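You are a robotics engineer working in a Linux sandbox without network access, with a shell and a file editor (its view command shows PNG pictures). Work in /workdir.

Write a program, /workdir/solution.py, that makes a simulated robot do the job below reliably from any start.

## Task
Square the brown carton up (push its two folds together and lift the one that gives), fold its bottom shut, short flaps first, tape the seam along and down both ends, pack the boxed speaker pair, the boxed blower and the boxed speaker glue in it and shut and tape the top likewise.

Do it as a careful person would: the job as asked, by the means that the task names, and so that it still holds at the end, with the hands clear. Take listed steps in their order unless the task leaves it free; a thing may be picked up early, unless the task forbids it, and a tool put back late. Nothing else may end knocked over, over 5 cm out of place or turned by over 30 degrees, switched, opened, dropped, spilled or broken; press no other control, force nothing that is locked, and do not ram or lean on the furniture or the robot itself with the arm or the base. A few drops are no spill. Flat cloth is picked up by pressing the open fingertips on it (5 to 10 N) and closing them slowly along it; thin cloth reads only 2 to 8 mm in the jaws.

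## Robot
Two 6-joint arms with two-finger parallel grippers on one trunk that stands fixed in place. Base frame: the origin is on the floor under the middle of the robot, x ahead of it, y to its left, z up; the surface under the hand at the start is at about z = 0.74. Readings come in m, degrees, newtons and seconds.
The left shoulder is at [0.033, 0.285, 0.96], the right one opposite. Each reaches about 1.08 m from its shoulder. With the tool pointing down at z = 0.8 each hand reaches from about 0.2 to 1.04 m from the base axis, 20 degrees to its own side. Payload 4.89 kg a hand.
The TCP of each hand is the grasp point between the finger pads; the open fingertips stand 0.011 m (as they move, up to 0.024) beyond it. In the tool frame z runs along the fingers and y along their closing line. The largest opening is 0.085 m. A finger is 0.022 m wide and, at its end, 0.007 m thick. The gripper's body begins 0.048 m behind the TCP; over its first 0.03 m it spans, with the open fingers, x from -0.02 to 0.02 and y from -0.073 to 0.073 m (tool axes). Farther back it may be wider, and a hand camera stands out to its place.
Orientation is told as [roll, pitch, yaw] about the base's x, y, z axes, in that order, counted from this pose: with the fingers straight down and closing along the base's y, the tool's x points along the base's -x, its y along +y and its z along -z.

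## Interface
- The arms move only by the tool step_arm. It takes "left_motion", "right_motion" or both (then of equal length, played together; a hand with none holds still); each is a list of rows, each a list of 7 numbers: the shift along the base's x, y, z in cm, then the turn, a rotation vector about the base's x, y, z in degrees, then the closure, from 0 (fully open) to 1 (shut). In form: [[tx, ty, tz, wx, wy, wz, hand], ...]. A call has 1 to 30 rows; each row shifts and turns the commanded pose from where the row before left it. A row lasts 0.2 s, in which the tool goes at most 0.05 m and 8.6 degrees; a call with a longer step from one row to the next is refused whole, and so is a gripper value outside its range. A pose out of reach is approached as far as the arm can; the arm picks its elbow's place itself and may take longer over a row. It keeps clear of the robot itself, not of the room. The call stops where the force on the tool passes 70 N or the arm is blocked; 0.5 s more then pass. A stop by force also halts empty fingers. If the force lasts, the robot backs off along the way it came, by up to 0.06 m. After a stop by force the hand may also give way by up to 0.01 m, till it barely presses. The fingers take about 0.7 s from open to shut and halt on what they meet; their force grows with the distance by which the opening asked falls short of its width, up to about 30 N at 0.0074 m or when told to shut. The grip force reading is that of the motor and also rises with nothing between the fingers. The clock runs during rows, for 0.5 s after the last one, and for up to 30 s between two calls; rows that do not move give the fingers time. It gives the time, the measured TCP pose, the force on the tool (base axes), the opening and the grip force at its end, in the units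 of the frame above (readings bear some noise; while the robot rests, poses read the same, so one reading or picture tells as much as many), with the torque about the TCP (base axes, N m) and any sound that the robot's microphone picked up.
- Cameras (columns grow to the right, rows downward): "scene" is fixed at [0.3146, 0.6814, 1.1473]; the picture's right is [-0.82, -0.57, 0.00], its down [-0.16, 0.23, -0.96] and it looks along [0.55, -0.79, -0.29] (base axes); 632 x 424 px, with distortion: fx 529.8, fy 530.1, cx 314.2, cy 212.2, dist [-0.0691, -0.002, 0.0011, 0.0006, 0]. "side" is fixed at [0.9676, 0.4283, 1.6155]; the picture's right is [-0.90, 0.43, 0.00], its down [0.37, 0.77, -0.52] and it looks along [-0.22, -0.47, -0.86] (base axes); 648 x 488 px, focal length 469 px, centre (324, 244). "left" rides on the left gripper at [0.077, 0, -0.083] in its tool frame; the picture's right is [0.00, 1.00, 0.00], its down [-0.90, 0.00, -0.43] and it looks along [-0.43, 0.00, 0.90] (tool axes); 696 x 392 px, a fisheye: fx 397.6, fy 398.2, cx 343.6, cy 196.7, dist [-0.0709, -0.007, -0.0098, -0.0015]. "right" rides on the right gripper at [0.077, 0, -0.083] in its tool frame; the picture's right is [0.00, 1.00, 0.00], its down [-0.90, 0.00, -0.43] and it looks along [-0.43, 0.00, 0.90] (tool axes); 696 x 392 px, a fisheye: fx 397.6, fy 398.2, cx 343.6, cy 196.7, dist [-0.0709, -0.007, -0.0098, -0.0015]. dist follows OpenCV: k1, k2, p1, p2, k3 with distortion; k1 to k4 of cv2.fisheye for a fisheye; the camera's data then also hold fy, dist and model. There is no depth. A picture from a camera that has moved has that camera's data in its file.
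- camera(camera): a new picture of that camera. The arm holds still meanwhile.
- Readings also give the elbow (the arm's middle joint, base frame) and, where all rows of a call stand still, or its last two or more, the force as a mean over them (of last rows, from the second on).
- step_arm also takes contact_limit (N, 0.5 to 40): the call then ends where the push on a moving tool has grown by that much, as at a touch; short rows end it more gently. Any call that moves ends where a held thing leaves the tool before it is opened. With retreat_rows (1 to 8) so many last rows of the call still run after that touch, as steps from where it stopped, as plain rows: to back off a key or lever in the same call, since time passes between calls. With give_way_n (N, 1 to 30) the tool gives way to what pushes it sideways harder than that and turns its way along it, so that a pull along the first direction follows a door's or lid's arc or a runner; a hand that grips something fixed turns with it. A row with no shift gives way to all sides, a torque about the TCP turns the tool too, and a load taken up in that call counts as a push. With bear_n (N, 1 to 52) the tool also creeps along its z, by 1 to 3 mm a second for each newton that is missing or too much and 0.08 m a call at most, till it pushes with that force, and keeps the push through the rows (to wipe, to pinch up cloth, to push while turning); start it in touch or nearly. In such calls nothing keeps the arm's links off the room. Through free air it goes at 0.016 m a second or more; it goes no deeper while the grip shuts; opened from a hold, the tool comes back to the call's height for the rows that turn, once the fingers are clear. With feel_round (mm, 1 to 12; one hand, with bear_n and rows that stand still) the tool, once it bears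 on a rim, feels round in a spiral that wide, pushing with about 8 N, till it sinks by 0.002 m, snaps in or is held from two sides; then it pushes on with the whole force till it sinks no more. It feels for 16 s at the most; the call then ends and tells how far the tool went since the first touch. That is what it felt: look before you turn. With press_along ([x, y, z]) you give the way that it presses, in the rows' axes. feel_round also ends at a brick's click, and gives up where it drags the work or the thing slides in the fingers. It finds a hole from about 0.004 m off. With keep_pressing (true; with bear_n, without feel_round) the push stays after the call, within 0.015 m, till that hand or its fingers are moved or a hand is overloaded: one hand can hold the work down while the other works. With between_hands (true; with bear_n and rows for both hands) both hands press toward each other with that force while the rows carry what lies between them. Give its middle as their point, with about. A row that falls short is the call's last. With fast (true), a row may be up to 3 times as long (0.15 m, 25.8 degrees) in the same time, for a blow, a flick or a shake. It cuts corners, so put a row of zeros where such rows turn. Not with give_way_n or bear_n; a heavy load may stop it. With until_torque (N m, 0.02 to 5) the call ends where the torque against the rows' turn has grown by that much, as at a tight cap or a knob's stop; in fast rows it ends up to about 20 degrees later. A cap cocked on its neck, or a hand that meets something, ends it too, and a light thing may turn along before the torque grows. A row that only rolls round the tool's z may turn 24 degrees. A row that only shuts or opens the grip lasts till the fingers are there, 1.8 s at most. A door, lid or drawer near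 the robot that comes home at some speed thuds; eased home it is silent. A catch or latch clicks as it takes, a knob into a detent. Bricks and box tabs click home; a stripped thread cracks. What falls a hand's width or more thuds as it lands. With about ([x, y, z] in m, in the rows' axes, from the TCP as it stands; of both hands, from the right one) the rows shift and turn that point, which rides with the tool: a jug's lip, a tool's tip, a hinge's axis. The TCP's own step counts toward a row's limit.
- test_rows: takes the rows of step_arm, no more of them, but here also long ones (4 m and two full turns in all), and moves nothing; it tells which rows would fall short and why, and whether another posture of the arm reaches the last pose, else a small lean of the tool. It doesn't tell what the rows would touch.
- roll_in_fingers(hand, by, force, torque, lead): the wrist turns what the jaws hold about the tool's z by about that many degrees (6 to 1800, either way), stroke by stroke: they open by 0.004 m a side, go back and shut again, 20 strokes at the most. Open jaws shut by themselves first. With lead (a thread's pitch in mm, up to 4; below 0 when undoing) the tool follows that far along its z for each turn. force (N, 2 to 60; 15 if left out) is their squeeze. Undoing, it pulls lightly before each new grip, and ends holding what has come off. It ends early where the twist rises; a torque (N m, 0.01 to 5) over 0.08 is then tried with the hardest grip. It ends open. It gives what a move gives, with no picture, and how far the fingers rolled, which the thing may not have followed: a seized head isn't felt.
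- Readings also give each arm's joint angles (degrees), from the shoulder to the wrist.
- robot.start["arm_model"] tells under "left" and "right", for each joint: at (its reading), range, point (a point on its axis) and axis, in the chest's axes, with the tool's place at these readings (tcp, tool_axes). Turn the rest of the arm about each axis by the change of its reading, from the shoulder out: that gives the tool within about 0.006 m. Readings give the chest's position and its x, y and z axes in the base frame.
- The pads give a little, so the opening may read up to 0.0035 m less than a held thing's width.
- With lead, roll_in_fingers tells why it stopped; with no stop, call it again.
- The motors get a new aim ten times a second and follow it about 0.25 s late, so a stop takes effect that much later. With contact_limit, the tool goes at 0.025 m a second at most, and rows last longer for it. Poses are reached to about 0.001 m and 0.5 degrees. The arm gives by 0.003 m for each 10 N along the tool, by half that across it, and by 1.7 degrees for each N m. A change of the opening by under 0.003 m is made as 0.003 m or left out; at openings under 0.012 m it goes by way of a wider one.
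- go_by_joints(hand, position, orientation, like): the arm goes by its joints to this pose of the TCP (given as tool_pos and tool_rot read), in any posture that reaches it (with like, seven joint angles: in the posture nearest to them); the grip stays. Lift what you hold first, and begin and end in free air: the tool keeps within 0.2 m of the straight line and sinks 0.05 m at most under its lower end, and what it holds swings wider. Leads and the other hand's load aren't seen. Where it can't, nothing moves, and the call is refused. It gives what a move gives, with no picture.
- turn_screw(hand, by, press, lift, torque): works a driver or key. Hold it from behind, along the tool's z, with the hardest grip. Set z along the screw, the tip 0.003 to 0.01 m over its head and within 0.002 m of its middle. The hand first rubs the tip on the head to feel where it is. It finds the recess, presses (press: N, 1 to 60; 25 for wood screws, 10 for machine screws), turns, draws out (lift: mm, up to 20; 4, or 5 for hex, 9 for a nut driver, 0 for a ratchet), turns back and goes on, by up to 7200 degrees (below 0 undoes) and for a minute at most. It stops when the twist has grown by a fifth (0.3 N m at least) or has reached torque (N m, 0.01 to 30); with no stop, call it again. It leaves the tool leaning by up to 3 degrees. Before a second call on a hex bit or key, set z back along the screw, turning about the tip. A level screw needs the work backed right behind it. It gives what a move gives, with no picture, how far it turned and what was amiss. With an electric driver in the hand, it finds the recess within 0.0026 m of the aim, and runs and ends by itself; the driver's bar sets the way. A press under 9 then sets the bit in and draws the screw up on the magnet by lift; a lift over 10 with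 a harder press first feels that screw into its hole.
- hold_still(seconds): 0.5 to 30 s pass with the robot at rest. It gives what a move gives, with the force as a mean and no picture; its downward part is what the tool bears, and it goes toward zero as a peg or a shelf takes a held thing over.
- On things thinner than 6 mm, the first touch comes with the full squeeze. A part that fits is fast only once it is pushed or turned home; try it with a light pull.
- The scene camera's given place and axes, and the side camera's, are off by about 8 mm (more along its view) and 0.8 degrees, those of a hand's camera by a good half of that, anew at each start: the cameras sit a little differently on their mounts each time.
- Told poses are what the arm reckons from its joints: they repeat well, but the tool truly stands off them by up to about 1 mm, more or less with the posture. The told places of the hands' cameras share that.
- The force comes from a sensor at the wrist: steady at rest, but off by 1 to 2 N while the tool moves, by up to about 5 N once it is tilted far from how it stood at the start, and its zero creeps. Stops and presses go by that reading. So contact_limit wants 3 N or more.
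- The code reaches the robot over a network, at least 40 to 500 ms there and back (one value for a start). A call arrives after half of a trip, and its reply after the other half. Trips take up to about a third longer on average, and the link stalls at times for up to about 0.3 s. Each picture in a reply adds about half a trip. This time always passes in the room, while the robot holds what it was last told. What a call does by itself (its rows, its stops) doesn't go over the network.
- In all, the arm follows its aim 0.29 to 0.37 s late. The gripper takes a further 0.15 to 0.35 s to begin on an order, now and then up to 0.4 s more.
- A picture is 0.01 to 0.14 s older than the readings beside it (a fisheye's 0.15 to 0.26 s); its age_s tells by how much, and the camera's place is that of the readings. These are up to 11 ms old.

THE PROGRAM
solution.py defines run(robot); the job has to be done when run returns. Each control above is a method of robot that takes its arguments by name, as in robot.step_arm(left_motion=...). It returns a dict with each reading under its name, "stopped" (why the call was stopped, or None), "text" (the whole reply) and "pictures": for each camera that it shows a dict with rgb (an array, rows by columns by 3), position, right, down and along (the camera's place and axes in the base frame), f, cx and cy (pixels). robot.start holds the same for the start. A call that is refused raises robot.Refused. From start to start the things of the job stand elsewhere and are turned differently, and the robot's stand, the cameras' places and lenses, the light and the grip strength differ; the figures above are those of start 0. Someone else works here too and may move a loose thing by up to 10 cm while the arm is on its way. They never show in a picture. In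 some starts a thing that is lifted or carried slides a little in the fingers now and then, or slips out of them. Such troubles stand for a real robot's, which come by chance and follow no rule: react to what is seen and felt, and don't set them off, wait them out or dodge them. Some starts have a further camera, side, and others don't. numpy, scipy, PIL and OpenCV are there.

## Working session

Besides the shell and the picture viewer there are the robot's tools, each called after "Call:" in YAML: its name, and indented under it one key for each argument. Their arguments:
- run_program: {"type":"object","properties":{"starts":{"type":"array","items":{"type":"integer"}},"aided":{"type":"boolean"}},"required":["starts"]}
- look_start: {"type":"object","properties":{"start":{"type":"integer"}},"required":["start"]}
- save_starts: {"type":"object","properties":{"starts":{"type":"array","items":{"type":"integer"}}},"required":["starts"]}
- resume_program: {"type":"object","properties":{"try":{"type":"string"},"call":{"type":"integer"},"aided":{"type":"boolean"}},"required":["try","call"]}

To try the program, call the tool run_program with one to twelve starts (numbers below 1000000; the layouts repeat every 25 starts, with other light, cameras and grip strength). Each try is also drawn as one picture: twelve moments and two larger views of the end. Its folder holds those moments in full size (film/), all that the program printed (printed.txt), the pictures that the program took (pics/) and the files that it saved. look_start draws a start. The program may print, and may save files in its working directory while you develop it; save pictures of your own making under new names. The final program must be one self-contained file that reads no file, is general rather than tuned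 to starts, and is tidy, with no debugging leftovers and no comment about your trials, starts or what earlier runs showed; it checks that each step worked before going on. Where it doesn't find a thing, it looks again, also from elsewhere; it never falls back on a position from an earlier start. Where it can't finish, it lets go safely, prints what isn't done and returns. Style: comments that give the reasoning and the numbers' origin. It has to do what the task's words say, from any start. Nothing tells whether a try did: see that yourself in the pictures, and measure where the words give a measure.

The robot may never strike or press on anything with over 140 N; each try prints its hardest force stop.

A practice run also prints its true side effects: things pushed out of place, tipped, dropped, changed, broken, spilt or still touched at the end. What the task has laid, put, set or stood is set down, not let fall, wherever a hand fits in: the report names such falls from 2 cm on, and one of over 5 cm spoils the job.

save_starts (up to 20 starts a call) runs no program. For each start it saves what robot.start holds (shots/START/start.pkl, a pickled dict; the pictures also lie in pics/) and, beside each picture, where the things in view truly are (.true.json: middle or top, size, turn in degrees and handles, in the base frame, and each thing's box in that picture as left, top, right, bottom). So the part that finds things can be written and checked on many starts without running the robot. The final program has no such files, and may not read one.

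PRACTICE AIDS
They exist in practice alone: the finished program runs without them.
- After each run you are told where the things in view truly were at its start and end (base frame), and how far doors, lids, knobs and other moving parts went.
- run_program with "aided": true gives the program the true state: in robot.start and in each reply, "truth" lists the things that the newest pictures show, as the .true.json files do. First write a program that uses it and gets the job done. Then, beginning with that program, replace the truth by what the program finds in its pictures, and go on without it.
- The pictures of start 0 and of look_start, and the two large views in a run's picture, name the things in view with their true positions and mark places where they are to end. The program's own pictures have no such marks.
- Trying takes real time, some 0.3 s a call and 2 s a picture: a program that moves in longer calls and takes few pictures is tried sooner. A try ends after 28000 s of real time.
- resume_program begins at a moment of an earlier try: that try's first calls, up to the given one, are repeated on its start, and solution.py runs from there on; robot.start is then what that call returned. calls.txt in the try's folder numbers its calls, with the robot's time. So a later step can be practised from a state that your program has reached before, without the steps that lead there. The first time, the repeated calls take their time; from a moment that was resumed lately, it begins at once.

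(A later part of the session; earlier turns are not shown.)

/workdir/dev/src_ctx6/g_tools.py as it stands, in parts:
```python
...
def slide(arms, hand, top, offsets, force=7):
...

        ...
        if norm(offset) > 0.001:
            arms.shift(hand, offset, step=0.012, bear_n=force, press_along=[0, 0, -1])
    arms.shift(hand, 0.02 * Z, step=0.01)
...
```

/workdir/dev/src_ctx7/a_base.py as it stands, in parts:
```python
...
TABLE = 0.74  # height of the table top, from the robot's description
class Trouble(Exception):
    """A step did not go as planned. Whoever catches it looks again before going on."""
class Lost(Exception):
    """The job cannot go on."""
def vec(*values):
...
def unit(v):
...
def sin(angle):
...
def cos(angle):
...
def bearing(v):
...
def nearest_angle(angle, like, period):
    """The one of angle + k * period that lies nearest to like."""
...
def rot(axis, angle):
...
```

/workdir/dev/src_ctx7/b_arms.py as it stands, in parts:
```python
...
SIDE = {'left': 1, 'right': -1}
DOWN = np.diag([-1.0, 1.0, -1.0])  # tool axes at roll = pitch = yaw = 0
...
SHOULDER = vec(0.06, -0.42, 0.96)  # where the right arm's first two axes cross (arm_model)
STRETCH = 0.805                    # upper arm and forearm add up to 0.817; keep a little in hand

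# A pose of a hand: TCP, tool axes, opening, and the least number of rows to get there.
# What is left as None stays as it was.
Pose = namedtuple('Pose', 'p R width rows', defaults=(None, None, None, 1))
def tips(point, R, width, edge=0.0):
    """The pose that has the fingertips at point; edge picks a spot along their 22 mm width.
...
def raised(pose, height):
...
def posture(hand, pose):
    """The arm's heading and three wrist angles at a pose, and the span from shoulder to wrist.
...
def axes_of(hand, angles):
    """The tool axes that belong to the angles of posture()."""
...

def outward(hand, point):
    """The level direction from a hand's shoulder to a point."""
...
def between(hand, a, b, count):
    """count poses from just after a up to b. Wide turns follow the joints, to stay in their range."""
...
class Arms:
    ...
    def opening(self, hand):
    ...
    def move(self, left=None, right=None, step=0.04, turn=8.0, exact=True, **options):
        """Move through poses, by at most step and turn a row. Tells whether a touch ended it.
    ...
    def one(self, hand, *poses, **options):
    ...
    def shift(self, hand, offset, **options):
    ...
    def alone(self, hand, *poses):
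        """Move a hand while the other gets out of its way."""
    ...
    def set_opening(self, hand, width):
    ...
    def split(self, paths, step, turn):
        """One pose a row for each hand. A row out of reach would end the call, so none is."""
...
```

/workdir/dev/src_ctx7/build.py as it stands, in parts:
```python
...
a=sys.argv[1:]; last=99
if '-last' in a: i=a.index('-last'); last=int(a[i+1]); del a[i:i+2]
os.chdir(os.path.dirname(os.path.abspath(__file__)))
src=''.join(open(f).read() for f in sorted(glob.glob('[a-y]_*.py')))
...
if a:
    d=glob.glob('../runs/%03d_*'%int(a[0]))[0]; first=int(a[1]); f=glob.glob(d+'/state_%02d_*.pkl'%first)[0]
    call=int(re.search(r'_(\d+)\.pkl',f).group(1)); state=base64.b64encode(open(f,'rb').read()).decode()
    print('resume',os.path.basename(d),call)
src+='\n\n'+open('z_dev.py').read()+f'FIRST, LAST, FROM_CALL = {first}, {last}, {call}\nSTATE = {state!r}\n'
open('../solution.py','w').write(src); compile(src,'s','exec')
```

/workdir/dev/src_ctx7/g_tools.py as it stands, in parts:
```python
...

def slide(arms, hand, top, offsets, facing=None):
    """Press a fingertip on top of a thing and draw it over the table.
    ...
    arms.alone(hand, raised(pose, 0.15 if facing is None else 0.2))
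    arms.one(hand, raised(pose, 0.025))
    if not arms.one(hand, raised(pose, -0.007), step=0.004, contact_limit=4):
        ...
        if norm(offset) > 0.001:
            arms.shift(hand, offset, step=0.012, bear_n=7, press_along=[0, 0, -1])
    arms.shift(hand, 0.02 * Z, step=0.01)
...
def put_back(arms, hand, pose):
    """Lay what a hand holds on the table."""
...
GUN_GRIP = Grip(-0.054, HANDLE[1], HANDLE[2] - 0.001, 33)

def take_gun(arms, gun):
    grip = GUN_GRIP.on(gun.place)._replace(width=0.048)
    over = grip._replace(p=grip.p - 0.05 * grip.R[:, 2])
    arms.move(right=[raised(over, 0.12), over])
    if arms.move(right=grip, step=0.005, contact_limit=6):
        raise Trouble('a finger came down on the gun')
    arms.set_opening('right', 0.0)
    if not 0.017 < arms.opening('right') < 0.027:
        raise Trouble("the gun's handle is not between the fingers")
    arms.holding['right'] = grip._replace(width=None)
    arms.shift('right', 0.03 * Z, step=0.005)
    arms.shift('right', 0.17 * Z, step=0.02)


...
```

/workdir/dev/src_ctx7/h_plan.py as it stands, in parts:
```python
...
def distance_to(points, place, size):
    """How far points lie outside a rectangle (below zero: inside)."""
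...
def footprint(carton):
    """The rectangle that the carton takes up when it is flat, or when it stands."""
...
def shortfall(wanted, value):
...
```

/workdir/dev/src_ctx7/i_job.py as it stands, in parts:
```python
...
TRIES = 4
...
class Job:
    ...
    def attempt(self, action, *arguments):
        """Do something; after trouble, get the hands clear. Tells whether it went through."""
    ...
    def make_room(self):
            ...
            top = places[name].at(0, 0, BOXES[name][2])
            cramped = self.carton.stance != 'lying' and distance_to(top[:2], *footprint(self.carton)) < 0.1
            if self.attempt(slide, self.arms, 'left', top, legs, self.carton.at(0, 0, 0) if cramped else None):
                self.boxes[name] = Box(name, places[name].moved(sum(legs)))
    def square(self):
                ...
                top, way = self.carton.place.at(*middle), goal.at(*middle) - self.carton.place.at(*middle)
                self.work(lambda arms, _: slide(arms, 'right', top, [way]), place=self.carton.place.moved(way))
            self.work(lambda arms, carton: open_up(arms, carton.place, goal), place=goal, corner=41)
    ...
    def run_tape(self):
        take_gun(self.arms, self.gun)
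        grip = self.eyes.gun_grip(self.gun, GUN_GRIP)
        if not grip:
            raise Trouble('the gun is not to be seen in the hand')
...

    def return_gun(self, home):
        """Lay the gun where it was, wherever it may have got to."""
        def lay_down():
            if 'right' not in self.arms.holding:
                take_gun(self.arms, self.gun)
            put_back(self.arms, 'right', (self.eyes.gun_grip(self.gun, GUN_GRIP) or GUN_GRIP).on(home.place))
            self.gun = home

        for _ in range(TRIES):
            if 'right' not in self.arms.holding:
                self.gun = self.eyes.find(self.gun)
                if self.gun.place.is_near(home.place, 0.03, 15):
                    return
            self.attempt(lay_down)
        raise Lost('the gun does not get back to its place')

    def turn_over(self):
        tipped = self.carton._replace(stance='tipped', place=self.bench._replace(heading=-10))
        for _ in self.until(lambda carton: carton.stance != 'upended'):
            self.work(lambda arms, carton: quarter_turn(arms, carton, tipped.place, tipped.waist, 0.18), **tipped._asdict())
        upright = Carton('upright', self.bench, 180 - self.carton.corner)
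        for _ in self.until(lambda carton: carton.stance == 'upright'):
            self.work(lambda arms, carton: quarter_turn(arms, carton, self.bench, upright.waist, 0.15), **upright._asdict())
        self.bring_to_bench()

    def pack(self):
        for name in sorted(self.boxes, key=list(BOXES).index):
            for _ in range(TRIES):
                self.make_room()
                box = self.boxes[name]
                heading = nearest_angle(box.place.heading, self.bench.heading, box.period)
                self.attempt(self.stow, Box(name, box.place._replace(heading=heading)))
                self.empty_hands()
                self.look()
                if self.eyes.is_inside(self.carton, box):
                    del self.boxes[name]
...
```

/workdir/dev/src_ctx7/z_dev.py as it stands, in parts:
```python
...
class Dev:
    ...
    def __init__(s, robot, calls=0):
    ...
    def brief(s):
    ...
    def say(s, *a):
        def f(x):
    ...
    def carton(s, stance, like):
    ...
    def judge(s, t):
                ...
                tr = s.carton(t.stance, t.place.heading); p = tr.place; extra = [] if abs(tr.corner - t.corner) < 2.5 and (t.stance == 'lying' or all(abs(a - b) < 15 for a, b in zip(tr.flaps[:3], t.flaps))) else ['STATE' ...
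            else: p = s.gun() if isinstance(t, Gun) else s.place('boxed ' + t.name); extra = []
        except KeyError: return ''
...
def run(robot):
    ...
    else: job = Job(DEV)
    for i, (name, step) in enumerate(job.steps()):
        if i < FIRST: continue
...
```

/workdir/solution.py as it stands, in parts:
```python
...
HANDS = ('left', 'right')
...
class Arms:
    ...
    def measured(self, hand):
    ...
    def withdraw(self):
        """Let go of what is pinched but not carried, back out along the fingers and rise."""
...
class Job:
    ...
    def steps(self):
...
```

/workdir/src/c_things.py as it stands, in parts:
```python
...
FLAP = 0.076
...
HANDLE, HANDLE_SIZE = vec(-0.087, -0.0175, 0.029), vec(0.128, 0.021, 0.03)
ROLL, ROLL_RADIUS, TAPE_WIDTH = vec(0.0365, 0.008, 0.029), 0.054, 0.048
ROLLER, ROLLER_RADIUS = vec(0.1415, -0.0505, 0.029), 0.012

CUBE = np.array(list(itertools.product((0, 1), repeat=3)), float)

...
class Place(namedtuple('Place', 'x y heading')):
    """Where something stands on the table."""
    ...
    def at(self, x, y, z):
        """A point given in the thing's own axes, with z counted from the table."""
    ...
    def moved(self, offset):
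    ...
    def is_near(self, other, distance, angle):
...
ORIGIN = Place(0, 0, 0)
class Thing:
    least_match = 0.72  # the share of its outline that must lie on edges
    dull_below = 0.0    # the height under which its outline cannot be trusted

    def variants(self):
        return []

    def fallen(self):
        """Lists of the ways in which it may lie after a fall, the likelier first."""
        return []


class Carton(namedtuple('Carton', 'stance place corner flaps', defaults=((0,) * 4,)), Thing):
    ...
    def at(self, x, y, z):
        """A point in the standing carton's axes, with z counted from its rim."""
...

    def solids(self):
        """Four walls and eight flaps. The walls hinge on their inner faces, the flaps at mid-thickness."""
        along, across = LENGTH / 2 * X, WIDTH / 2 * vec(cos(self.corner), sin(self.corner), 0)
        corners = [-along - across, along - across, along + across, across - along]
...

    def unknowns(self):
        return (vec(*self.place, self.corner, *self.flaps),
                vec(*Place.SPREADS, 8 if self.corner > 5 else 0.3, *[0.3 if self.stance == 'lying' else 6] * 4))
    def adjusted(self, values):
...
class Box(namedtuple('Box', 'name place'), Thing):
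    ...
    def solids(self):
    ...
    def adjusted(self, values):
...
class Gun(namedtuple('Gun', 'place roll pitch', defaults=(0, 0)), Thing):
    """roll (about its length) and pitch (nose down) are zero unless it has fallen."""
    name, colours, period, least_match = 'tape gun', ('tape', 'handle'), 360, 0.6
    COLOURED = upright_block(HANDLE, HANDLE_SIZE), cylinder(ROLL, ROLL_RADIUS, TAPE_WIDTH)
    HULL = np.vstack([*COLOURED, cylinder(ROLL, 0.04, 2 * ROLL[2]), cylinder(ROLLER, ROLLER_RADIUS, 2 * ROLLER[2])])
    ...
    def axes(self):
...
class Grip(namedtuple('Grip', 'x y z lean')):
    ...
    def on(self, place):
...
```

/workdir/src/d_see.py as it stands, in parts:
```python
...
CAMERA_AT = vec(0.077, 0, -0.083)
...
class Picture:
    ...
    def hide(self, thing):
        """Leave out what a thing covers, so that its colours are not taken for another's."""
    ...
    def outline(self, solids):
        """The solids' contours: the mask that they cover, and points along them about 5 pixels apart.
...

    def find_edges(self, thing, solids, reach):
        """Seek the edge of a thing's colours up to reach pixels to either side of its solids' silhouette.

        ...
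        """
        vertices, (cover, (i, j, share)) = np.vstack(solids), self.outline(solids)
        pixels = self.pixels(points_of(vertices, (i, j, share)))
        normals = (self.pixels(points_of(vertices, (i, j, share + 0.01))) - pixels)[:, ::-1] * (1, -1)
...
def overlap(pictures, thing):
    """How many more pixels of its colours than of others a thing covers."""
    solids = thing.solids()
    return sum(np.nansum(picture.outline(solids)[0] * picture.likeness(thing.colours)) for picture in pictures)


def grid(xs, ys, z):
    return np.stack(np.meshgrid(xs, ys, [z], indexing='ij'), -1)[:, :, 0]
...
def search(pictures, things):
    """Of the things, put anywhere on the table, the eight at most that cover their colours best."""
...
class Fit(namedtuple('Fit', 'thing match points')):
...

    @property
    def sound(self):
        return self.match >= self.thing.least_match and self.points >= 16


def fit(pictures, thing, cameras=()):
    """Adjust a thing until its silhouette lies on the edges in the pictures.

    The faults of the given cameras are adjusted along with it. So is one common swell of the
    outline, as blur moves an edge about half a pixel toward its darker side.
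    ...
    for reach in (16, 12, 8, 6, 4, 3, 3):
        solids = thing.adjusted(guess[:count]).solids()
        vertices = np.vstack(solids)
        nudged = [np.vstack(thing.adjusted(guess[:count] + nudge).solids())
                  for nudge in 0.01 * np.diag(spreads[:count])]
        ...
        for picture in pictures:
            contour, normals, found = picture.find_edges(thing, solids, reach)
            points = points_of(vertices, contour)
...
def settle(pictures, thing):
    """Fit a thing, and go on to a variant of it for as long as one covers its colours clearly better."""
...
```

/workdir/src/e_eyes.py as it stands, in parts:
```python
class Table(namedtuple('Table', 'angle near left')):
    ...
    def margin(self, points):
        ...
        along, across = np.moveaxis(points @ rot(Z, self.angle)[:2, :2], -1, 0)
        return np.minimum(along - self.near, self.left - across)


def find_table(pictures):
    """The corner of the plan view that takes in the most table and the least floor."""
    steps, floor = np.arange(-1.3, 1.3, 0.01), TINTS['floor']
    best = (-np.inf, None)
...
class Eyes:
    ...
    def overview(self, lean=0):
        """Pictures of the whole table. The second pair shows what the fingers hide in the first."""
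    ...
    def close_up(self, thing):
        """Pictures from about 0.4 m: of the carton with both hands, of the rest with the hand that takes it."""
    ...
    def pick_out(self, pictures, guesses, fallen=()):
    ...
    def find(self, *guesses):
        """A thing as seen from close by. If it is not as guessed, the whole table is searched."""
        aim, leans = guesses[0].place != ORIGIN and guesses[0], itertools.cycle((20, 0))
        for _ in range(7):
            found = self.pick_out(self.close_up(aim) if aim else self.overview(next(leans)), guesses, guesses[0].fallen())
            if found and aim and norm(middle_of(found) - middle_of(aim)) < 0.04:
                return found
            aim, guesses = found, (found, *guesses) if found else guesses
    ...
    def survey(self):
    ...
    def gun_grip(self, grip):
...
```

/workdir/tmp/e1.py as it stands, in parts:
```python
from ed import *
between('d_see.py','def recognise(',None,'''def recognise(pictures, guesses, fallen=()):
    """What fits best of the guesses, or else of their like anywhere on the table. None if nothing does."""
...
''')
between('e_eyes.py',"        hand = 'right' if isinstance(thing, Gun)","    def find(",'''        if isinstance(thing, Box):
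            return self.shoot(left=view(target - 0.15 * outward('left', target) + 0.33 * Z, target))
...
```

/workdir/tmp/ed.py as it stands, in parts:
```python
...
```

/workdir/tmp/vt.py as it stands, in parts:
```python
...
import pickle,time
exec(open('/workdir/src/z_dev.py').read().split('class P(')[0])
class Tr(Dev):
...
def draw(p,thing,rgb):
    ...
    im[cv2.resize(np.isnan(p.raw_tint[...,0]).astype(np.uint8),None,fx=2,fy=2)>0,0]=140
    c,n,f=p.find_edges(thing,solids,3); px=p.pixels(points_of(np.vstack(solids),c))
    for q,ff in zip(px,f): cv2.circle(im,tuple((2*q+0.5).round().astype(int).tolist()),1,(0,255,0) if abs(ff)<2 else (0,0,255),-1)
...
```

View /workdir/tmp/o.png

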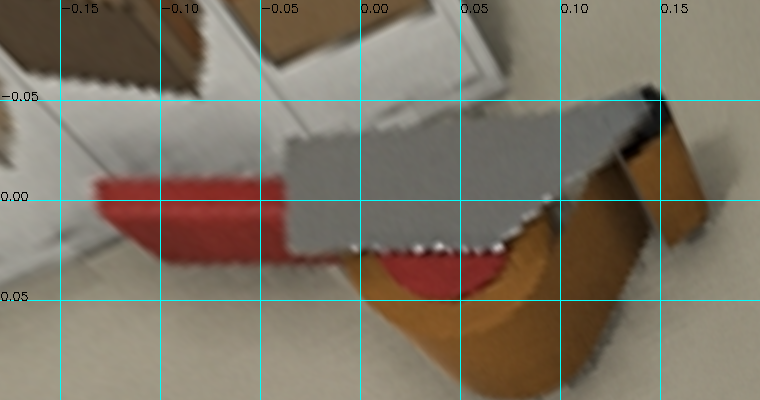

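```bash
cd /workdir/tmp; cat > e2.py <<'EOF'
from ed import *
sub('c_things.py','''ROLLER, ROLLER_RADIUS = vec(0.1415, -0.0505, 0.029), 0.012
''','''ROLLER, ROLLER_RADIUS = vec(0.1415, -0.0505, 0.029), 0.012
PLATE = np.array([(-0.037, -0.03, 0), (0.145, -0.057, 0), (0.07, 0.025, 0), (-0.037, 0.025, 0)])
''')
sub('c_things.py','''        return []

    def fallen(self):''','''        return []

    def screens(self, eye):
        """Its parts of other colours that are in the way when it is seen from eye."""
        return []

    def fallen(self):''')
sub('c_things.py','''    def unknowns(self):
        return vec(*self.place, self.roll''','''    def screens(self, eye):
        return [self.at(PLATE)] if (eye - self.at(ROLL)) @ self.axes[:, 2] < 0 else []

    def unknowns(self):
        return vec(*self.place, self.roll''')
sub('d_see.py','''    def find_edges(self, thing, solids, reach):
        """Seek the edge of a thing's colours up to reach pixels to either side of its solids' silhouette.''','''    def find_edges(self, thing, reach):
        """Seek the edge of a thing's colours up to reach pixels to either side of its silhouette.''')
sub('d_see.py','''        vertices, (cover, (i, j, share)) = np.vstack(solids), self.outline(solids)
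''','''        solids = thing.solids()
        vertices, (cover, (i, j, share)) = np.vstack(solids), self.outline(solids)
        for screen in thing.screens(self.origin):
            cover[self.outline([screen])[0] > 0] = np.nan
''')
sub('d_see.py','''        solids = thing.adjusted(guess[:count]).solids()
        vertices = np.vstack(solids)
''','''        thing = thing.adjusted(guess[:count])
        vertices = np.vstack(thing.solids())
''')
sub('d_see.py','picture.find_edges(thing, solids, reach)','picture.find_edges(thing, reach)')
EOF
python e2.py; sed -i 's/p.find_edges(thing,solids,3)/p.find_edges(thing,3)/' vt.py; python t7.py; cat > t10.py <<'EOF'
from vt import *
for run,ks in (('052_start34',(217,221)),('052_start39',(379,383)),('052_start40',(243,247))):
    recs=load(run); E=Replay(recs); E.survey()
    idx=[k for k,(f,r) in enumerate(recs) if int(f.split('rec_')[1][:4]) in ks]
    P=[];rgb=[]
    for k in idx: E.k=k; P+=E.shoot(); rgb+=E.rgb
    c=E.T.carton('upended',-22)
    for p in P: p.hide(c)
    t=time.time(); cands=search(P,[Gun(ORIGIN,*r) for r in Gun.PROPPED]); g=E.T.T['red tape gun']; print(run,'%.0fs'%(time.time()-t),g['handles'],g['tilt'])
    for cand in cands[:8]:
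        F=settle(P,cand); print('  ',cand.roll,cand.pitch,'->',vec(*F.thing.place,F.thing.roll,F.thing.pitch).round(2),'%.2f'%F.match,F.points,F.thing.at(HANDLE).round(3))
EOF
python t10.py; ls ../runs/051_start12/rec_* | tail -12
```

```text
052_start34 5s [[0.966, -0.258, 0.761]] 176
   0 0 -> [ 0.87 -0.39 71.81 -0.   -0.  ] 0.33 80 ov -635 [ 0.863 -0.482  0.769]
   0 0 -> [   0.9    -0.33 -136.69   -0.     -0.  ] 0.42 91 ov 1246 [ 0.951 -0.253  0.769]
   180 -4 -> [   0.9    -0.33 -120.27  181.22   -4.79] 0.84 129 ov 1806 [ 0.961 -0.263  0.763]
   -90 50 -> [  0.74   0.17   4.01 -91.25  46.43] 0.27 37 ov -572 [0.691 0.198 0.901]
   -90 -21 -> [   0.86   -0.31 -135.6  -102.08  -21.11] 0.32 62 ov 1020 [ 0.942 -0.272  0.776]
   -90 -21 -> [  0.73   0.16  14.03 -87.02 -21.21] 0.30 42 ov -2956 [0.638 0.166 0.774]
052_start39 5s [[0.766, -0.553, 0.758]] 90
   90 -7 -> [ 0.85 -0.51 12.02 91.44 -6.76] 0.90 170 ov 9904 [ 0.771 -0.552  0.759]
   -90 50 -> [  0.88  -0.56  21.17 -81.49  50.56] 0.64 118 ov 6141 [ 0.831 -0.55   0.91 ]
   -90 -21 -> [  0.86  -0.56  10.89 -88.16 -22.68] 0.61 114 ov 9087 [ 0.766 -0.552  0.775]
   90 -7 -> [   0.93   -0.56 -172.56   94.32   -7.17] 0.44 81 ov 4794 [ 1.006 -0.519  0.759]
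   90 -7 -> [ 0.85 -0.51 11.95 91.41 -6.72] 0.90 171 ov 9871 [ 0.77  -0.552  0.759]
   -90 -21 -> [  0.92  -0.49 192.43 -91.11 -23.11] 0.51 98 ov 4991 [ 1.007 -0.502  0.775]
052_start40 5s [[0.903, 0.01, 0.769]] 0
   0 0 -> [   0.89   -0.09 -105.07    0.     -0.  ] 0.90 169 ov 8617 [0.9   0.003 0.769]
   180 -4 -> [  0.9   -0.09 -89.1  180.29  -0.53] 0.56 79 ov 6822 [0.916 0.    0.768]
   90 -7 -> [   0.9    -0.12 -107.88   82.2    -5.25] 0.48 74 ov 5297 [ 0.894 -0.03   0.767]
   -90 -21 -> [   0.85   -0.1  -103.86 -100.18  -20.55] 0.31 46 ov 5476 [ 0.901 -0.022  0.777]
   0 0 -> [ 0.87 -0.15 33.09 -0.   -0.  ] 0.65 107 ov 5103 [ 0.803 -0.213  0.769]
   180 -4 -> [  0.85  -0.12  -2.31 181.2   -1.14] 0.82 56 ov 5903 [ 0.769 -0.094  0.768]
052_start34 30s [[0.966, -0.258, 0.761]] 176
   0 0 -> [ 0.87 -0.39 71.81 -0.   -0.  ] 0.33 80 [ 0.863 -0.482  0.769]
   0 0 -> [   0.9    -0.33 -136.69   -0.     -0.  ] 0.42 91 [ 0.951 -0.253  0.769]
   -135 35 -> [   0.84   -0.39   73.84 -131.37   36.59] 0.18 30 [ 0.792 -0.449  0.887]
   180 0 -> [   0.9    -0.33 -120.28  181.19   -4.76] 0.84 128 [ 0.961 -0.263  0.763]
   -135 35 -> [   0.73    0.17   -7.6  -116.16   24.75] 0.26 20 [0.658 0.213 0.872]
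   -45 35 -> [  0.77  -0.39 -36.53 -41.55  49.41] 0.15 27 [ 0.746 -0.368  0.924]
   -90 35 -> [  0.74   0.17  -1.85 -98.8   45.02] 0.31 38 [0.688 0.205 0.901]
   -45 35 -> [  0.72   0.21 -35.59 -40.45  37.03] 0.16 21 [0.686 0.248 0.888]
052_start39 29s [[0.766, -0.553, 0.758]] 90
   90 0 -> [ 0.85 -0.51 11.93 91.37 -6.72] 0.89 169 [ 0.77  -0.552  0.759]
   -90 0 -> [  0.86  -0.56  10.6  -89.21 -22.43] 0.61 115 [ 0.766 -0.552  0.774]
   -90 35 -> [  0.87  -0.56  19.29 -83.17  42.57] 0.50 78 [ 0.819 -0.552  0.898]
   -90 65 -> [  0.88  -0.56  13.51 -88.29  51.86] 0.56 84 [ 0.832 -0.542  0.912]
   -135 35 -> [   0.87   -0.55  -10.52 -122.46   32.54] 0.31 54 [ 0.8   -0.505  0.883]
   -90 -35 -> [  0.86  -0.56  10.66 -88.5  -22.5 ] 0.63 124 [ 0.765 -0.552  0.775]
   45 0 -> [ 0.86 -0.52 -2.07 62.03 -6.52] 0.37 78 [ 0.768 -0.551  0.767]
   -135 0 -> [   0.87   -0.57    8.18 -128.32  -18.48] 0.43 73 [ 0.785 -0.547  0.777]
052_start40 31s [[0.903, 0.01, 0.769]] 0
   0 0 -> [   0.89   -0.09 -105.07    0.     -0.  ] 0.90 169 [0.9   0.003 0.769]
   180 0 -> [  0.87  -0.1  -36.3  182.28   0.09] 0.79 53 [ 0.808 -0.031  0.772]
   -45 35 -> [  0.87  -0.16  32.01 -42.89  33.06] 0.22 19 [ 0.815 -0.188  0.879]
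   -90 35 -> [  0.88  -0.19  41.9  -84.27  42.33] 0.28 35 [ 0.828 -0.207  0.897]
   -45 0 -> [  0.85  -0.11 -59.67 -39.35  -6.15] 0.68 42 [ 0.81  -0.026  0.796]
   -135 35 -> [   0.87   -0.18   34.14 -134.16   30.29] 0.35 25 [ 0.783 -0.198  0.875]
   180 0 -> [  0.87  -0.15  59.09 179.82  -0.99] 0.54 75 [ 0.807 -0.217  0.767]
   -45 0 -> [  0.83  -0.18  20.34 -50.53  -1.02] 0.32 29 [ 0.749 -0.205  0.814]
../runs/051_start12/rec_0175_close_up.pkl
../runs/051_start12/rec_0189_close_up.pkl
../runs/051_start12/rec_0207_close_up.pkl
../runs/051_start12/rec_0216_close_up.pkl
../runs/051_start12/rec_0224_close_up.pkl
../runs/051_start12/rec_0233_close_up.pkl
../runs/051_start12/rec_0259_close_up.pkl
../runs/051_start12/rec_0262_close_up.pkl
../runs/051_start12/rec_0270_gun_grip.pkl
../runs/051_start12/rec_0274_close_up.pkl
../runs/051_start12/rec_0286_gun_grip.pkl
../runs/051_start12/rec_0289_gun_grip.pkl
```

```bash
cd /workdir/tmp; cat > e3.py <<'EOF'
from ed import *
sub('c_things.py','''    least_match = 0.72  # the share of its outline that must lie on edges
''','''    least_match = 0.72  # the share of its outline that must lie on edges
    least_points = 16   # and how many points of it at least
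''')
sub('c_things.py',"""    name, colours, period, least_match = 'tape gun', ('tape', 'handle'), 360, 0.6
""","""    name, colours, period = 'tape gun', ('tape', 'handle'), 360
    least_match, least_points = 0.6, 60
""")
sub('d_see.py','self.points >= 16','self.points >= self.thing.least_points')
between('e_eyes.py',"        aim, leans = guesses[0]","            if found and aim",'''        aim, leans = guesses[0].place != ORIGIN and guesses[0], itertools.cycle((20, 0))
        for count in range(8):
            pictures = self.close_up(aim) if aim else self.overview(next(leans))
            found = self.pick_out(pictures, guesses, guesses[0].fallen()[:1 if count < 2 else 2])
''')
sub('e_eyes.py','''        return np.minimum(along - self.near, self.left - across)
''','''        return np.minimum(along - self.near, self.left - across)

    def place(self, y, depth):
        """The place at y that lies depth inside the near edge and heads straight onto the table."""
        return Place((self.near + depth - y * sin(self.angle)) / cos(self.angle), y, self.angle)
''')
sub('b_arms.py','''def outward(hand, point):''','''def overreach(hand, pose):
    """By how much a pose lies out of reach; a degree beyond the wrist's range counts as a millimetre."""
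    (_, _, swing, spin), length = posture(hand, pose)
    return max(0, length - STRETCH + 0.005, (abs(spin) - MOST_SPIN) / 1000, (abs(swing - 90) - 75) / 1000)


def outward(hand, point):''')
sub('b_arms.py','''keep a little in hand
''','''keep a little in hand
MOST_SPIN = 170                    # the last joint goes to 175
''')
between('g_tools.py','def slide(',"    arms.one(hand, raised(pose, 0.025))",'''# The shut hand and the wrist as balls: middle in the tool frame, and radius. The last is the camera.
BALLS = np.array([(0, 0, -0.02, 0.03), (0, 0, -0.07, 0.045), (0, 0, -0.15, 0.05), (0, 0, -0.242, 0.06),
                  (*CAMERA_AT, 0.03)])


def room_for(pose, carton):
    """How far a shut hand keeps from the carton, raised flaps and all."""
    middles = pose.p + BALLS[:, :3] @ pose.R.T
    over = middles[:, 2] - TABLE - carton.rim - FLAP
    return (np.maximum(distance_to(middles[:, :2], *footprint(carton)), over) - BALLS[:, 3]).min()


def slide(arms, hand, top, offsets, carton, force=7):
    """Press a fingertip on top of a thing and draw it over the table.

    The tip holds better (friction about 0.5) than the table (0.3), and the hand can lean far
    out, so this also fetches what cannot be gripped from above.
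    """
    def finger(turn, lean):
        # Leaning far, the camera goes on the upper side to stay clear of the table.
        spin = 0 if lean <= 30 else 160 * SIDE[hand] * (-1 if turn * SIDE[hand] > 0 else 1)
        R = rot(Z, bearing(outward(hand, top)) + turn) @ rot(Y, -lean) @ DOWN @ rot(Z, spin)
        return tips(top, R, 0.0, 0.011 * cos(spin))

    def drawback(angles):
        pose = finger(*angles)
        cramped = carton.stance != 'lying' and shortfall(0.02, room_for(pose, carton))
        return 10 * overreach(hand, raised(pose, 0.03)) + cramped + 1e-5 * (abs(angles[0]) + angles[1])

    pose = finger(*min(itertools.product(range(-135, 136, 15), range(15, 61, 5)), key=drawback))
    arms.alone(hand, raised(pose, 0.15 if carton.stance == 'lying' else 0.22))
''')
sub('g_tools.py','bear_n=7,','bear_n=force,')
sub('g_tools.py','''def take_gun(arms, gun):
    grip = GUN_GRIP.on(gun.place)._replace(width=0.048)
    over = grip._replace(p=grip.p - 0.05 * grip.R[:, 2])
    arms.move(right=[raised(over, 0.12), over])
    if arms.move(right=grip, step=0.005, contact_limit=6):
        raise Trouble('a finger came down on the gun')
    arms.set_opening('right', 0.0)
    if not 0.017 < arms.opening('right') < 0.027:
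        raise Trouble("the gun's handle is not between the fingers")
    arms.holding['right'] = grip._replace(width=None)
    arms.shift('right', 0.03 * Z, step=0.005)
    arms.shift('right', 0.17 * Z, step=0.02)
''','''def grip_handle(arms, grip, thickness):
    over = Pose(grip.p - 0.05 * grip.R[:, 2], grip.R, thickness + 0.027)
    arms.move(right=[raised(over, 0.12), over])
    if arms.move(right=Pose(grip.p), step=0.005, contact_limit=6):
        raise Trouble('a finger came down on the gun')
    arms.set_opening('right', 0.0)
    if not -0.004 < arms.opening('right') - thickness < 0.006:
        raise Trouble("the gun's handle is not between the fingers")
    arms.holding['right'] = grip
    arms.shift('right', 0.03 * Z, step=0.005)


def take_gun(arms, gun):
    grip_handle(arms, GUN_GRIP.on(gun.place), HANDLE_SIZE[1])
    arms.shift('right', 0.17 * Z, step=0.02)


def grip_at_end(gun):
    """The grip from above on the end of the handle, and which of the gun's axes it closes along."""
    axis = 1 if abs(gun.axes[2, 1]) < abs(gun.axes[2, 2]) else 2
    closing, p = gun.axes[:, axis], gun.at(HANDLE_END)
    along = unit(closing * closing[2] - Z)
    p[2] = max(p[2], TABLE + 0.027)  # the tips stand 23 mm beyond
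    angles = posture('right', Pose(p, np.column_stack([np.cross(closing, along), closing, along])))[0]
    return Pose(p, axes_of('right', np.clip(angles, -MOST_SPIN, MOST_SPIN))), axis


def right_gun(arms, gun, end):
    """Lift a fallen gun by the end of its handle until it hangs, and lay it down the right way up.

    end: where that end comes to lie. It overhangs the table's edge, to make room for the hand.
    """
    grip, axis = grip_at_end(gun)
    grip_handle(arms, grip, HANDLE_SIZE[axis])
    arms.move(right=Pose(vec(*gun.at(ROLL)[:2], TABLE + 0.36)), step=0.02)

    def nose_on_table(slope, length):
        """If the gun can turn between the pads, the hand leans further, so that it turns the right way."""
        lean, spin = (min(90, 135 - slope), 0) if axis == 1 else (90 - slope, 90)
        x, z = length * (1 - cos(slope)) + HANDLE[2] * sin(slope), length * sin(slope) + HANDLE[2] * cos(slope)
        return Pose(end.at(x, 0, z), end.Q @ rot(Y, -lean) @ DOWN @ rot(Z, spin))

    arms.move(right=[raised(nose_on_table(75, 0.28), height) for height in (0.08, 0.04)], step=0.025)
    arms.move(right=nose_on_table(75, 0.255), step=0.005, contact_limit=4)
    length = (arms.aim['right'].p[2] - TABLE - HANDLE[2] * cos(75)) / sin(75)
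    arms.move(right=[nose_on_table(slope, length) for slope in range(70, -1, -5)], step=0.015)
    del arms.holding['right']
    arms.set_opening('right', 0.05)
    arms.shift('right', end.Q @ vec(-0.06, 0, 0), step=0.01)
    arms.shift('right', 0.25 * Z)
''')
sub('c_things.py','''ROLL, ROLL_RADIUS, TAPE''','''HANDLE_END = HANDLE - 0.044 * X  # 20 mm short of it
ROLL, ROLL_RADIUS, TAPE''')
sub('i_job.py','''            cramped = self.carton.stance != 'lying' and distance_to(top[:2], *footprint(self.carton)) < 0.1
            if self.attempt(slide, self.arms, 'left', top, legs, self.carton.at(0, 0, 0) if cramped else None):''','''            if self.attempt(slide, self.arms, 'left', top, legs, self.carton):''')
sub('i_job.py',"lambda arms, _: slide(arms, 'right', top, [way]), place=self.carton.place.moved(way))","lambda arms, carton: slide(arms, 'right', top, [way], carton),\n                          place=self.carton.place.moved(way))")
sub('i_job.py','self.eyes.gun_grip(self.gun, GUN_GRIP)\n        if not','self.eyes.gun_grip(GUN_GRIP)\n        if not')
between('i_job.py','    def return_gun(','    def turn_over(','''    def return_gun(self, home):
        """Lay the gun where it was, wherever it may have got to."""
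        for _ in range(3 * TRIES):
            if 'right' not in self.arms.holding:
                self.gun = self.eyes.find(self.gun)
                if self.gun.is_flat and self.gun.place.is_near(home.place, 0.03, 15):
                    return
            self.attempt(self.move_gun, home)
        raise Lost('the gun does not get back to its place')

    def move_gun(self, home):
        """The next stage of the gun's way home."""
        arms, gun = self.arms, self.gun
        is_handy = gun.is_flat and abs(nearest_angle(gun.place.heading, 0, 360)) < 60
        grip = GUN_GRIP.on(gun.place) if is_handy else grip_at_end(gun)[0]
        room = distance_to(gun.at(Gun.HULL)[:, :2], *footprint(self.carton)).min()
        if 'right' in arms.holding:
            put_back(arms, 'right', (self.eyes.gun_grip(GUN_GRIP) or GUN_GRIP).on(home.place))
            self.gun = home
        elif room < 0.1 or overreach('right', raised(grip, 0.03)):
            # First out from behind the carton, then to the free part of the table. With the gun's
            # own 4.5 N, the tip has to press harder than on a box.
            top, goal = gun.top, self.table.place(-0.52, 0.14)
            legs = [min(0, -0.36 - top[1]) * Y]
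            legs.append((goal.at(0, 0, 0) - top - legs[0]) * (X + Y))
            slide(arms, 'right', top, legs, self.carton, 16)
            self.gun = gun._replace(place=gun.place.moved(sum(legs)))
        elif is_handy:
            take_gun(arms, gun)
        else:
            end = self.table.place(-0.52, -0.045)
            right_gun(arms, gun, end)
            self.gun = Gun(end.moved(-end.Q @ HANDLE_END))

''')
sub('c_things.py','''    def solids(self):
        return [self.at(solid) for solid in self.COLOURED]
''','''    @property
    def top(self):
        """The point of its surface over the roll's middle, which is about where its weight acts."""
        upright = abs(self.axes[2, 2])
        return self.at(ROLL) + Z / max(upright / ROLL[2], math.sqrt(1 - upright ** 2) / ROLL_RADIUS)

    def solids(self):
        return [self.at(solid) for solid in self.COLOURED]
''')
sub('z_dev.py','''            else: p = s.gun() if''','''            elif isinstance(t, Gun) and not (t.is_flat and s.T['red tape gun']['tilt'] < 3):
                g = s.T['red tape gun']; return ['FALLEN err', 1e3 * (t.at(HANDLE) - g['handles'][0]), 'tilt', g['tilt']]
            else: p = s.gun() if''')
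EOF
python e3.py; python - <<'EOF'
from lib import *
for turn in (-60,-15,15,60):
  for sp in (160,-160):
    top=vec(1.0,-0.3,0.79); R=rot(Z,bearing(outward('right',top))+turn)@rot(Y,-45)@DOWN@rot(Z,sp)
    print(turn,sp,posture('right',tips(top,R,0)))
EOF
```

```text
-60 160 (array([   9.2292,  -25.1818,  128.6142, -146.9944]), 0.768357525401438)
-60 -160 (array([   9.2292,  -25.1818,  128.6142, -106.9944]), 0.768357525401438)
-15 160 (array([  0.8606, -44.6772,  96.0595, 166.0937]), 0.6862191027152567)
-15 -160 (array([   0.8606,  -44.6772,   96.0595, -153.9063]), 0.6862191027152567)
15 160 (array([ -6.4296, -41.2542,  70.1463, 138.8334]), 0.681841289018269)
15 -160 (array([ -6.4296, -41.2542,  70.1463, 178.8334]), 0.681841289018269)
60 160 (array([-12.4227, -10.1396,  45.9164,  84.4165]), 0.7600378342808543)
60 -160 (array([-12.4227, -10.1396,  45.9164, 124.4165]), 0.7600378342808543)Traceback (most recent call last):
  File "/workdir/tmp/e3.py", line 130, in <module>
    sub('c_things.py','''ROLL, ROLL_RADIUS, TAPE''','''HANDLE_END = HANDLE - 0.044 * X  # 20 mm short of it
    ~~~^^^^^^^^^^^^^^^^^^^^^^^^^^^^^^^^^^^^^^^^^^^^^^^^^^^^^^^^^^^^^^^^^^^^^^^^^^^^^^^^^^^^^^^^^^^^^^^^^^^^
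    ROLL, ROLL_RADIUS, TAPE''')
    ^^^^^^^^^^^^^^^^^^^^^^^^^^^
  File "/workdir/tmp/ed.py", line 2, in sub
    s=open('/workdir/src/'+f).read(); assert s.count(a)>=1,(f,a); assert n!=1 or s.count(a)==1,(f,a,s.count(a)); open('/workdir/src/'+f,'w').write(s.replace(a,b))
                                                                         ^^^^^^^^^^^^^^^^^^^^^
AssertionError: ('c_things.py', 'ROLL, ROLL_RADIUS, TAPE', 2)
```

```bash
cd /workdir/tmp; python - <<'EOF'
s=open('e3.py').read()
i=s.index("sub('c_things.py','''ROLL, ROLL_RADIUS, TAPE'''")
s="from ed import *\n"+s[i:].replace("'''ROLL, ROLL_RADIUS, TAPE'''","'''ROLL, ROLL_RADIUS, TAPE_WIDTH ='''").replace("\nROLL, ROLL_RADIUS, TAPE'''","\nROLL, ROLL_RADIUS, TAPE_WIDTH ='''")
s+='''
sub('g_tools.py',"160 * SIDE[hand] * (-1 if turn * SIDE[hand] > 0 else 1)","math.copysign(160, turn or SIDE[hand])")
'''
open('e3.py','w').write(s)
EOF
python e3.py; cd ..; for r in 052_start34 052_start39 052_start40; do ls runs/$r/state_*; cat runs/$r/printed.txt | cut -c1-220; done
```

```text
runs/052_start34/state_00_0.pkl
runs/052_start34/state_01_22.pkl
runs/052_start34/state_02_63.pkl
runs/052_start34/state_03_113.pkl
runs/052_start34/state_04_138.pkl
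runs/052_start34/state_05_146.pkl
runs/052_start34/state_06_184.pkl
[22] table (0 0.600 0.440) C (0.891 0.026 -26.1) G (0.918 -0.549 -1.8) tape gun OFF (0.370 3.7 0.185)
[77] find carton (lying (0.818 -0.067 -33.2) 2.0 (0.144 -0.146 -0.133 0.149)) calls 4 GUESS (0.782 -0.069 -26.2)
[195] grip tape gun (-0.057 -0.017 0.028 40.2) was (-0.054 -0.018 0.028 33) true (-0.056 -0.018 0.026 39.9)
[207] at run_tape:1583 tape_seam:1303 move:215 C[0.663,-0.124,0.866] y-21 t90 a87 b87/90/87/90 t1/0/1/1
Trouble: what the right hand held has slipped out
[261] FAILED the tape gun is not to be seen (tape:1569 return_gun:1595 find2:1728 find:877)
[261] 0@0 1@22 2@63 3@113 4@138 5@146 6@184 t=550 C[0.656,-0.121,0.866] y-21 t90 a88 b53/89/53/90 t1/0/1/1
runs/052_start39/state_00_0.pkl
runs/052_start39/state_01_22.pkl
runs/052_start39/state_02_63.pkl
runs/052_start39/state_03_114.pkl
runs/052_start39/state_04_139.pkl
runs/052_start39/state_05_147.pkl
runs/052_start39/state_06_183.pkl
[22] table (0 0.600 0.480) C (0.789 0.019 -6.6) G (0.842 -0.444 20.2)
[194] grip tape gun (-0.053 -0.018 0.025 39.8) was (-0.054 -0.018 0.028 33) true (-0.055 -0.017 0.026 39.9)
[261] grip tape gun (-0.055 -0.018 0.024 38.6) was (-0.054 -0.018 0.028 33) true (-0.056 -0.017 0.025 38.9)
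No tape yet on the seam and the near end
[291] grip tape gun (-0.055 -0.018 0.026 40.9) was (-0.054 -0.018 0.028 33) true (-0.057 -0.018 0.027 40.7)
[350] grip tape gun (-0.058 -0.018 0.025 40.4) was (-0.054 -0.018 0.028 33) true (-0.060 -0.017 0.026 40.7)
[352] at lay_down:1590 put_back:1242 carry:1227 C[0.666,-0.124,0.866] y-19 t90 a87 b90/90/90/91 t0/0/2/-0
Trouble: what the right hand held has slipped out
[360] find tape gun ((0.832 -0.513 4.3)) calls 6 GUESS (0.845 -0.448 20.4)
[368] grip tape gun (-0.055 -0.018 0.026 41.0) was (-0.054 -0.018 0.028 33) true (-0.057 -0.018 0.027 41.0)
[370] at lay_down:1590 put_back:1242 carry:1227 C[0.666,-0.124,0.866] y-19 t90 a87 b90/90/90/91 t0/0/2/-0
Trouble: what the right hand held has slipped out
[423] FAILED the tape gun is not to be seen (tape:1569 return_gun:1595 find2:1728 find:877)
[423] 0@0 1@22 2@63 3@114 4@139 5@147 6@183 t=789 C[0.666,-0.124,0.866] y-19 t90 a87 b90/90/90/91 t0/0/2/-0
runs/052_start40/state_00_0.pkl
runs/052_start40/state_01_33.pkl
runs/052_start40/state_02_90.pkl
runs/052_start40/state_03_141.pkl
runs/052_start40/state_04_165.pkl
runs/052_start40/state_05_173.pkl
runs/052_start40/state_06_209.pkl
[33] find blower (blower (0.715 0.029 91.7)) calls 11 GUESS (0 0 0)
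[33] table (0 0.640 0.390) C (0.769 -0.127 19.7) G (0.869 -0.577 12.6) speaker glue OFF (0.718 -0.233 2.7)
[104] find carton (lying (0.699 -0.071 18.6) 1.477 (0.436 -0.185 0.103 0.364)) calls 4 GUESS (0.678 -0.061 19.6)
[220] grip tape gun (-0.053 -0.018 0.024 39.1) was (-0.054 -0.018 0.028 33) true (-0.054 -0.018 0.025 38.9)
[231] at run_tape:1583 tape_seam:1303 move:215 C[0.703,-0.125,0.866] y-18 t90 a87 b86/90/87/90 t1/0/2/1
Trouble: what the right hand held has slipped out
[279] FAILED the tape gun is not to be seen (tape:1569 return_gun:1595 find2:1728 find:877)
[279] 0@0 1@33 2@90 3@141 4@165 5@173 6@209 t=497 C[0.697,-0.124,0.866] y-18 t90 a88 b53/89/53/89 t1/0/1/1
```

```bash
cd /workdir; python - <<'EOF'
s=open('src/build.py').read()
s=s.replace("os.chdir(","extra=''\nif '-x' in a: i=a.index('-x'); extra=open(a[i+1]).read(); del a[i:i+2]\nos.chdir(")
s=s.replace("d=glob.glob('../runs/%03d_*'%int(a[0]))[0]","r,_,st=a[0].partition(':'); d=glob.glob('../runs/%03d_start%s'%(int(r),st or '*'))[0]")
s=s.replace("open('../solution.py','w')","src+=extra\nopen('../solution.py','w')")
open('src/build.py','w').write(s)
s=open('src/z_dev.py').read()
s=s.replace("    for i, (name, step) in enumerate(job.steps()):","    if 'scratch' in globals(): return scratch(job)\n    for i, (name, step) in enumerate(job.steps()):")
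open('src/z_dev.py','w').write(s)
EOF
cat > tmp/x_rec.py <<'EOF'
def scratch(job):
    job.arms.__init__(DEV); job.carton = DEV.carton(job.carton.stance, -22)
    job.eyes.scenery = {'carton': job.carton}; home = job.gun
    for h in HANDS: job.arms.aim[h] = job.arms.measured(h)
    job.arms.withdraw()
    try: job.return_gun(home); DEV.say('home', DEV.gun(), home.place, DEV.brief())
    except (Lost, Trouble) as e: DEV.say('FAILED', e)
EOF
python src/build.py 52:34 6 -x tmp/x_rec.py
```

```text
resume 052_start34 184
```

Call:
resume_program:
  try: "052_start34"
  call: 207
  aided: true

```text
start 34: the program crashed; ended at 579 s after 51 calls; force stops 0; side effects: spares leaflet is still touched; picture: runs/055_start34/film.png
truly, at the start (base frame, m): brown carton middle [0.842, -0.074, 0.742], turned -116.0 degrees; boxed speaker pair middle [0.95, 0.233, 0.755], turned -80.0 degrees; brown carton inside top [0.802, -0.055, 0.818], turned -116.0 degrees; boxed blower middle [0.799, 0.193, 0.755], turned -79.0 degrees; boxed speaker glue middle [0.652, 0.038, 0.758], turned -104.0 degrees; brown carton right bottom flap middle [0.684, -0.202, 0.744], turned to -0.0 degrees (shut 90.0, open 0.0); brown carton back bottom flap middle [0.696, -0.169, 0.751], turned to 0.0 degrees (shut 90.0, open 0.0); brown carton back wall middle [0.776, -0.209, 0.751], turned to 178.0 degrees (shut 90.0, open 0.0); brown carton back top flap middle [0.855, -0.248, 0.751], turned to 0.0 degrees (shut 90.0, open 0.0); brown carton front bottom flap middle [0.763, -0.035, 0.742], turned to 0.0 degrees (shut 90.0, open 0.0); brown carton left bottom flap middle [0.782, -0.005, 0.748], turned to 0.0 degrees (shut 90.0, open 0.0); brown carton left wall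 middle [0.858, -0.043, 0.748], turned to 2.0 degrees (shut 90.0, open 0.0); brown carton front top flap middle [0.922, -0.114, 0.742], turned to 0.0 degrees (shut 90.0, open 0.0); brown carton left top flap middle [0.934, -0.081, 0.748], turned to 0.0 degrees (shut 90.0, open 0.0)
truly, at the end (base frame, m): brown carton middle [0.661, -0.123, 0.866], turned -21.0 degrees; boxed speaker pair middle [0.925, 0.239, 0.755], turned -81.0 degrees; brown carton inside top [0.688, -0.051, 0.911], turned -21.0 degrees; boxed blower middle [0.799, 0.193, 0.755], turned -79.0 degrees; boxed speaker glue middle [0.662, 0.186, 0.758], turned -104.0 degrees; carton leaflet middle [1.139, -0.223, 0.873], turned -103.0 degrees; red tape gun middle [1.036, -0.095, 0.817], turned -116.0 degrees; brown carton right top flap middle [0.795, -0.092, 0.782], turned to 0.1 degrees (shut 90.0, open 0.0); brown carton right wall middle [0.795, -0.092, 0.866], turned to 87.5 degrees (shut 90.0, open 0.0); brown carton right bottom flap middle [0.76, -0.077, 0.914], turned to 88.8 degrees (shut 90.0, open 0.0); brown carton back bottom flap middle [0.71, -0.01, 0.94], turned to 52.7 degrees (shut 90.0, open 0.0); brown carton left bottom flap middle [0.621, -0.028, 0.913], turned to 89.8 degrees (shut 90.0, open 0.0); brown carton back wall middle [0.72, 0.018, 0.866], turned to 92.5 degrees (shut 90.0, open 0.0); brown carton left wall middle [0.586, -0.013, 0.866], turned to 87.4 degrees (shut 90.0, open 0.0); brown carton front top flap middle [0.661, -0.122, 0.778], turned to 1.2 degrees (shut 90.0, open 0.0); brown carton back top flap middle [0.72, 0.018, 0.778], turned to 1.3 degrees (shut 90.0, open 0.0)
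truly, parts that move: brown carton right bottom flap turns from 90 (shut) to 0 (open) degrees: -0 at the start, -0 to 90 on the way, 88.8 at the end; brown carton back bottom flap turns from 90 (shut) to 0 (open) degrees: 0 at the start, 0 to 90.3 on the way, 52.7 at the end; brown carton back wall turns from 90 (shut) to 0 (open) degrees: 178 at the start, 92.5 to 178 on the way, 92.5 at the end; brown carton back top flap turns from 90 (shut) to 0 (open) degrees: 0 at the start, 0 to 1.6 on the way, 1.3 at the end; brown carton front bottom flap turns from 90 (shut) to 0 (open) degrees: 0 at the start, 0 to 90.3 on the way, 57.6 at the end; brown carton left bottom flap turns from 90 (shut) to 0 (open) degrees: 0 at the start, 0 to 90 on the way, 89.8 at the end; brown carton left wall turns from 90 (shut) to 0 (open) degrees: 2 at the start, 2 to 87.5 on the way, 87.4 at the end; brown carton front top flap turns from 90 (shut) to 0 (open) degrees: 0 at the start, 0 to 1.3 on the way, 1.2 at the end
-0.033 -114.8) -90.3 -21.0) calls 20 GUESS (0.735 -0.473 -122.3) FALLEN err (-3.5 -4.4 1.412) tilt 90
Traceback (most recent call last):
  File "solution.py", line 1913, in run
    if 'scratch' in globals(): return scratch(job)
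                                      ~~~~~~~^^^^^
  File "solution.py", line 1931, in scratch
    try: job.return_gun(home); DEV.say('home', DEV.gun(), home.place, DEV.brief())
         ~~~~~~~~~~~~~~^^^^^^
  File "solution.py", line 1725, in return_gun
    self.attempt(self.move_gun, home)
    ~~~~~~~~~~~~^^^^^^^^^^^^^^^^^^^^^
  File "solution.py", line 1899, in attempt2
    return attempt(self, act, *a)
  File "solution.py", line 1608, in attempt
    action(*arguments)
    ~~~~~~^^^^^^^^^^^^
  File "solution.py", line 1896, in act
    try: action(*a)
         ~~~~~~^^^^
  File "solution.py", line 1743, in move_gun
    slide(arms, 'right', top, legs, self.carton, 16)
    ~~~~~^^^^^^^^^^^^^^^^^^^^^^^^^^^^^^^^^^^^^^^^^^^
  File "solution.py", line 1282, in slide
    arms.shift(hand, offset, step=0.012, bear_n=force, press_along=[0, 0, -1])
    ~~~~~~~~~~^^^^^^^^^^^^^^^^^^^^^^^^^^^^^^^^^^^^^^^^^^^^^^^^^^^^^^^^^^^^^^^^
  File "solution.py", line 247, in shift
    return self.one(hand, Pose(self.aim[hand].p + offset), **options)
           ~~~~~~~~^^^^^^^^^^^^^^^^^^^^^^^^^^^^^^^^^^^^^^^^^^^^^^^^^^
  File "solution.py", line 244, in one
    return self.move(**{hand: list(poses)}, **options)
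           ~~~~~~~~~^^^^^^^^^^^^^^^^^^^^^^^^^^^^^^^^^^
  File "solution.py", line 217, in move
    stopped, done = self.play({hand: poses[:30] for hand, poses in rows.items()}, options), 30
                    ~~~~~~~~~^^^^^^^^^^^^^^^^^^^^^^^^^^^^^^^^^^^^^^^^^^^^^^^^^^^^^^^^^^^^^
  File "solution.py", line 297, in play
    self.reading = self.robot.step_arm(**motions, **options)
                   ~~~~~~~~~~~~~~~~~~~^^^^^^^^^^^^^^^^^^^^^^
  File "solution.py", line 1822, in call
    s.calls += 1; rep = s.take(getattr(s.r, name)(**kw))
                               ~~~~~~~~~~~~~~~~~~^^^^^^
Refused: row 1 steps farther than a row can; nothing moved
```

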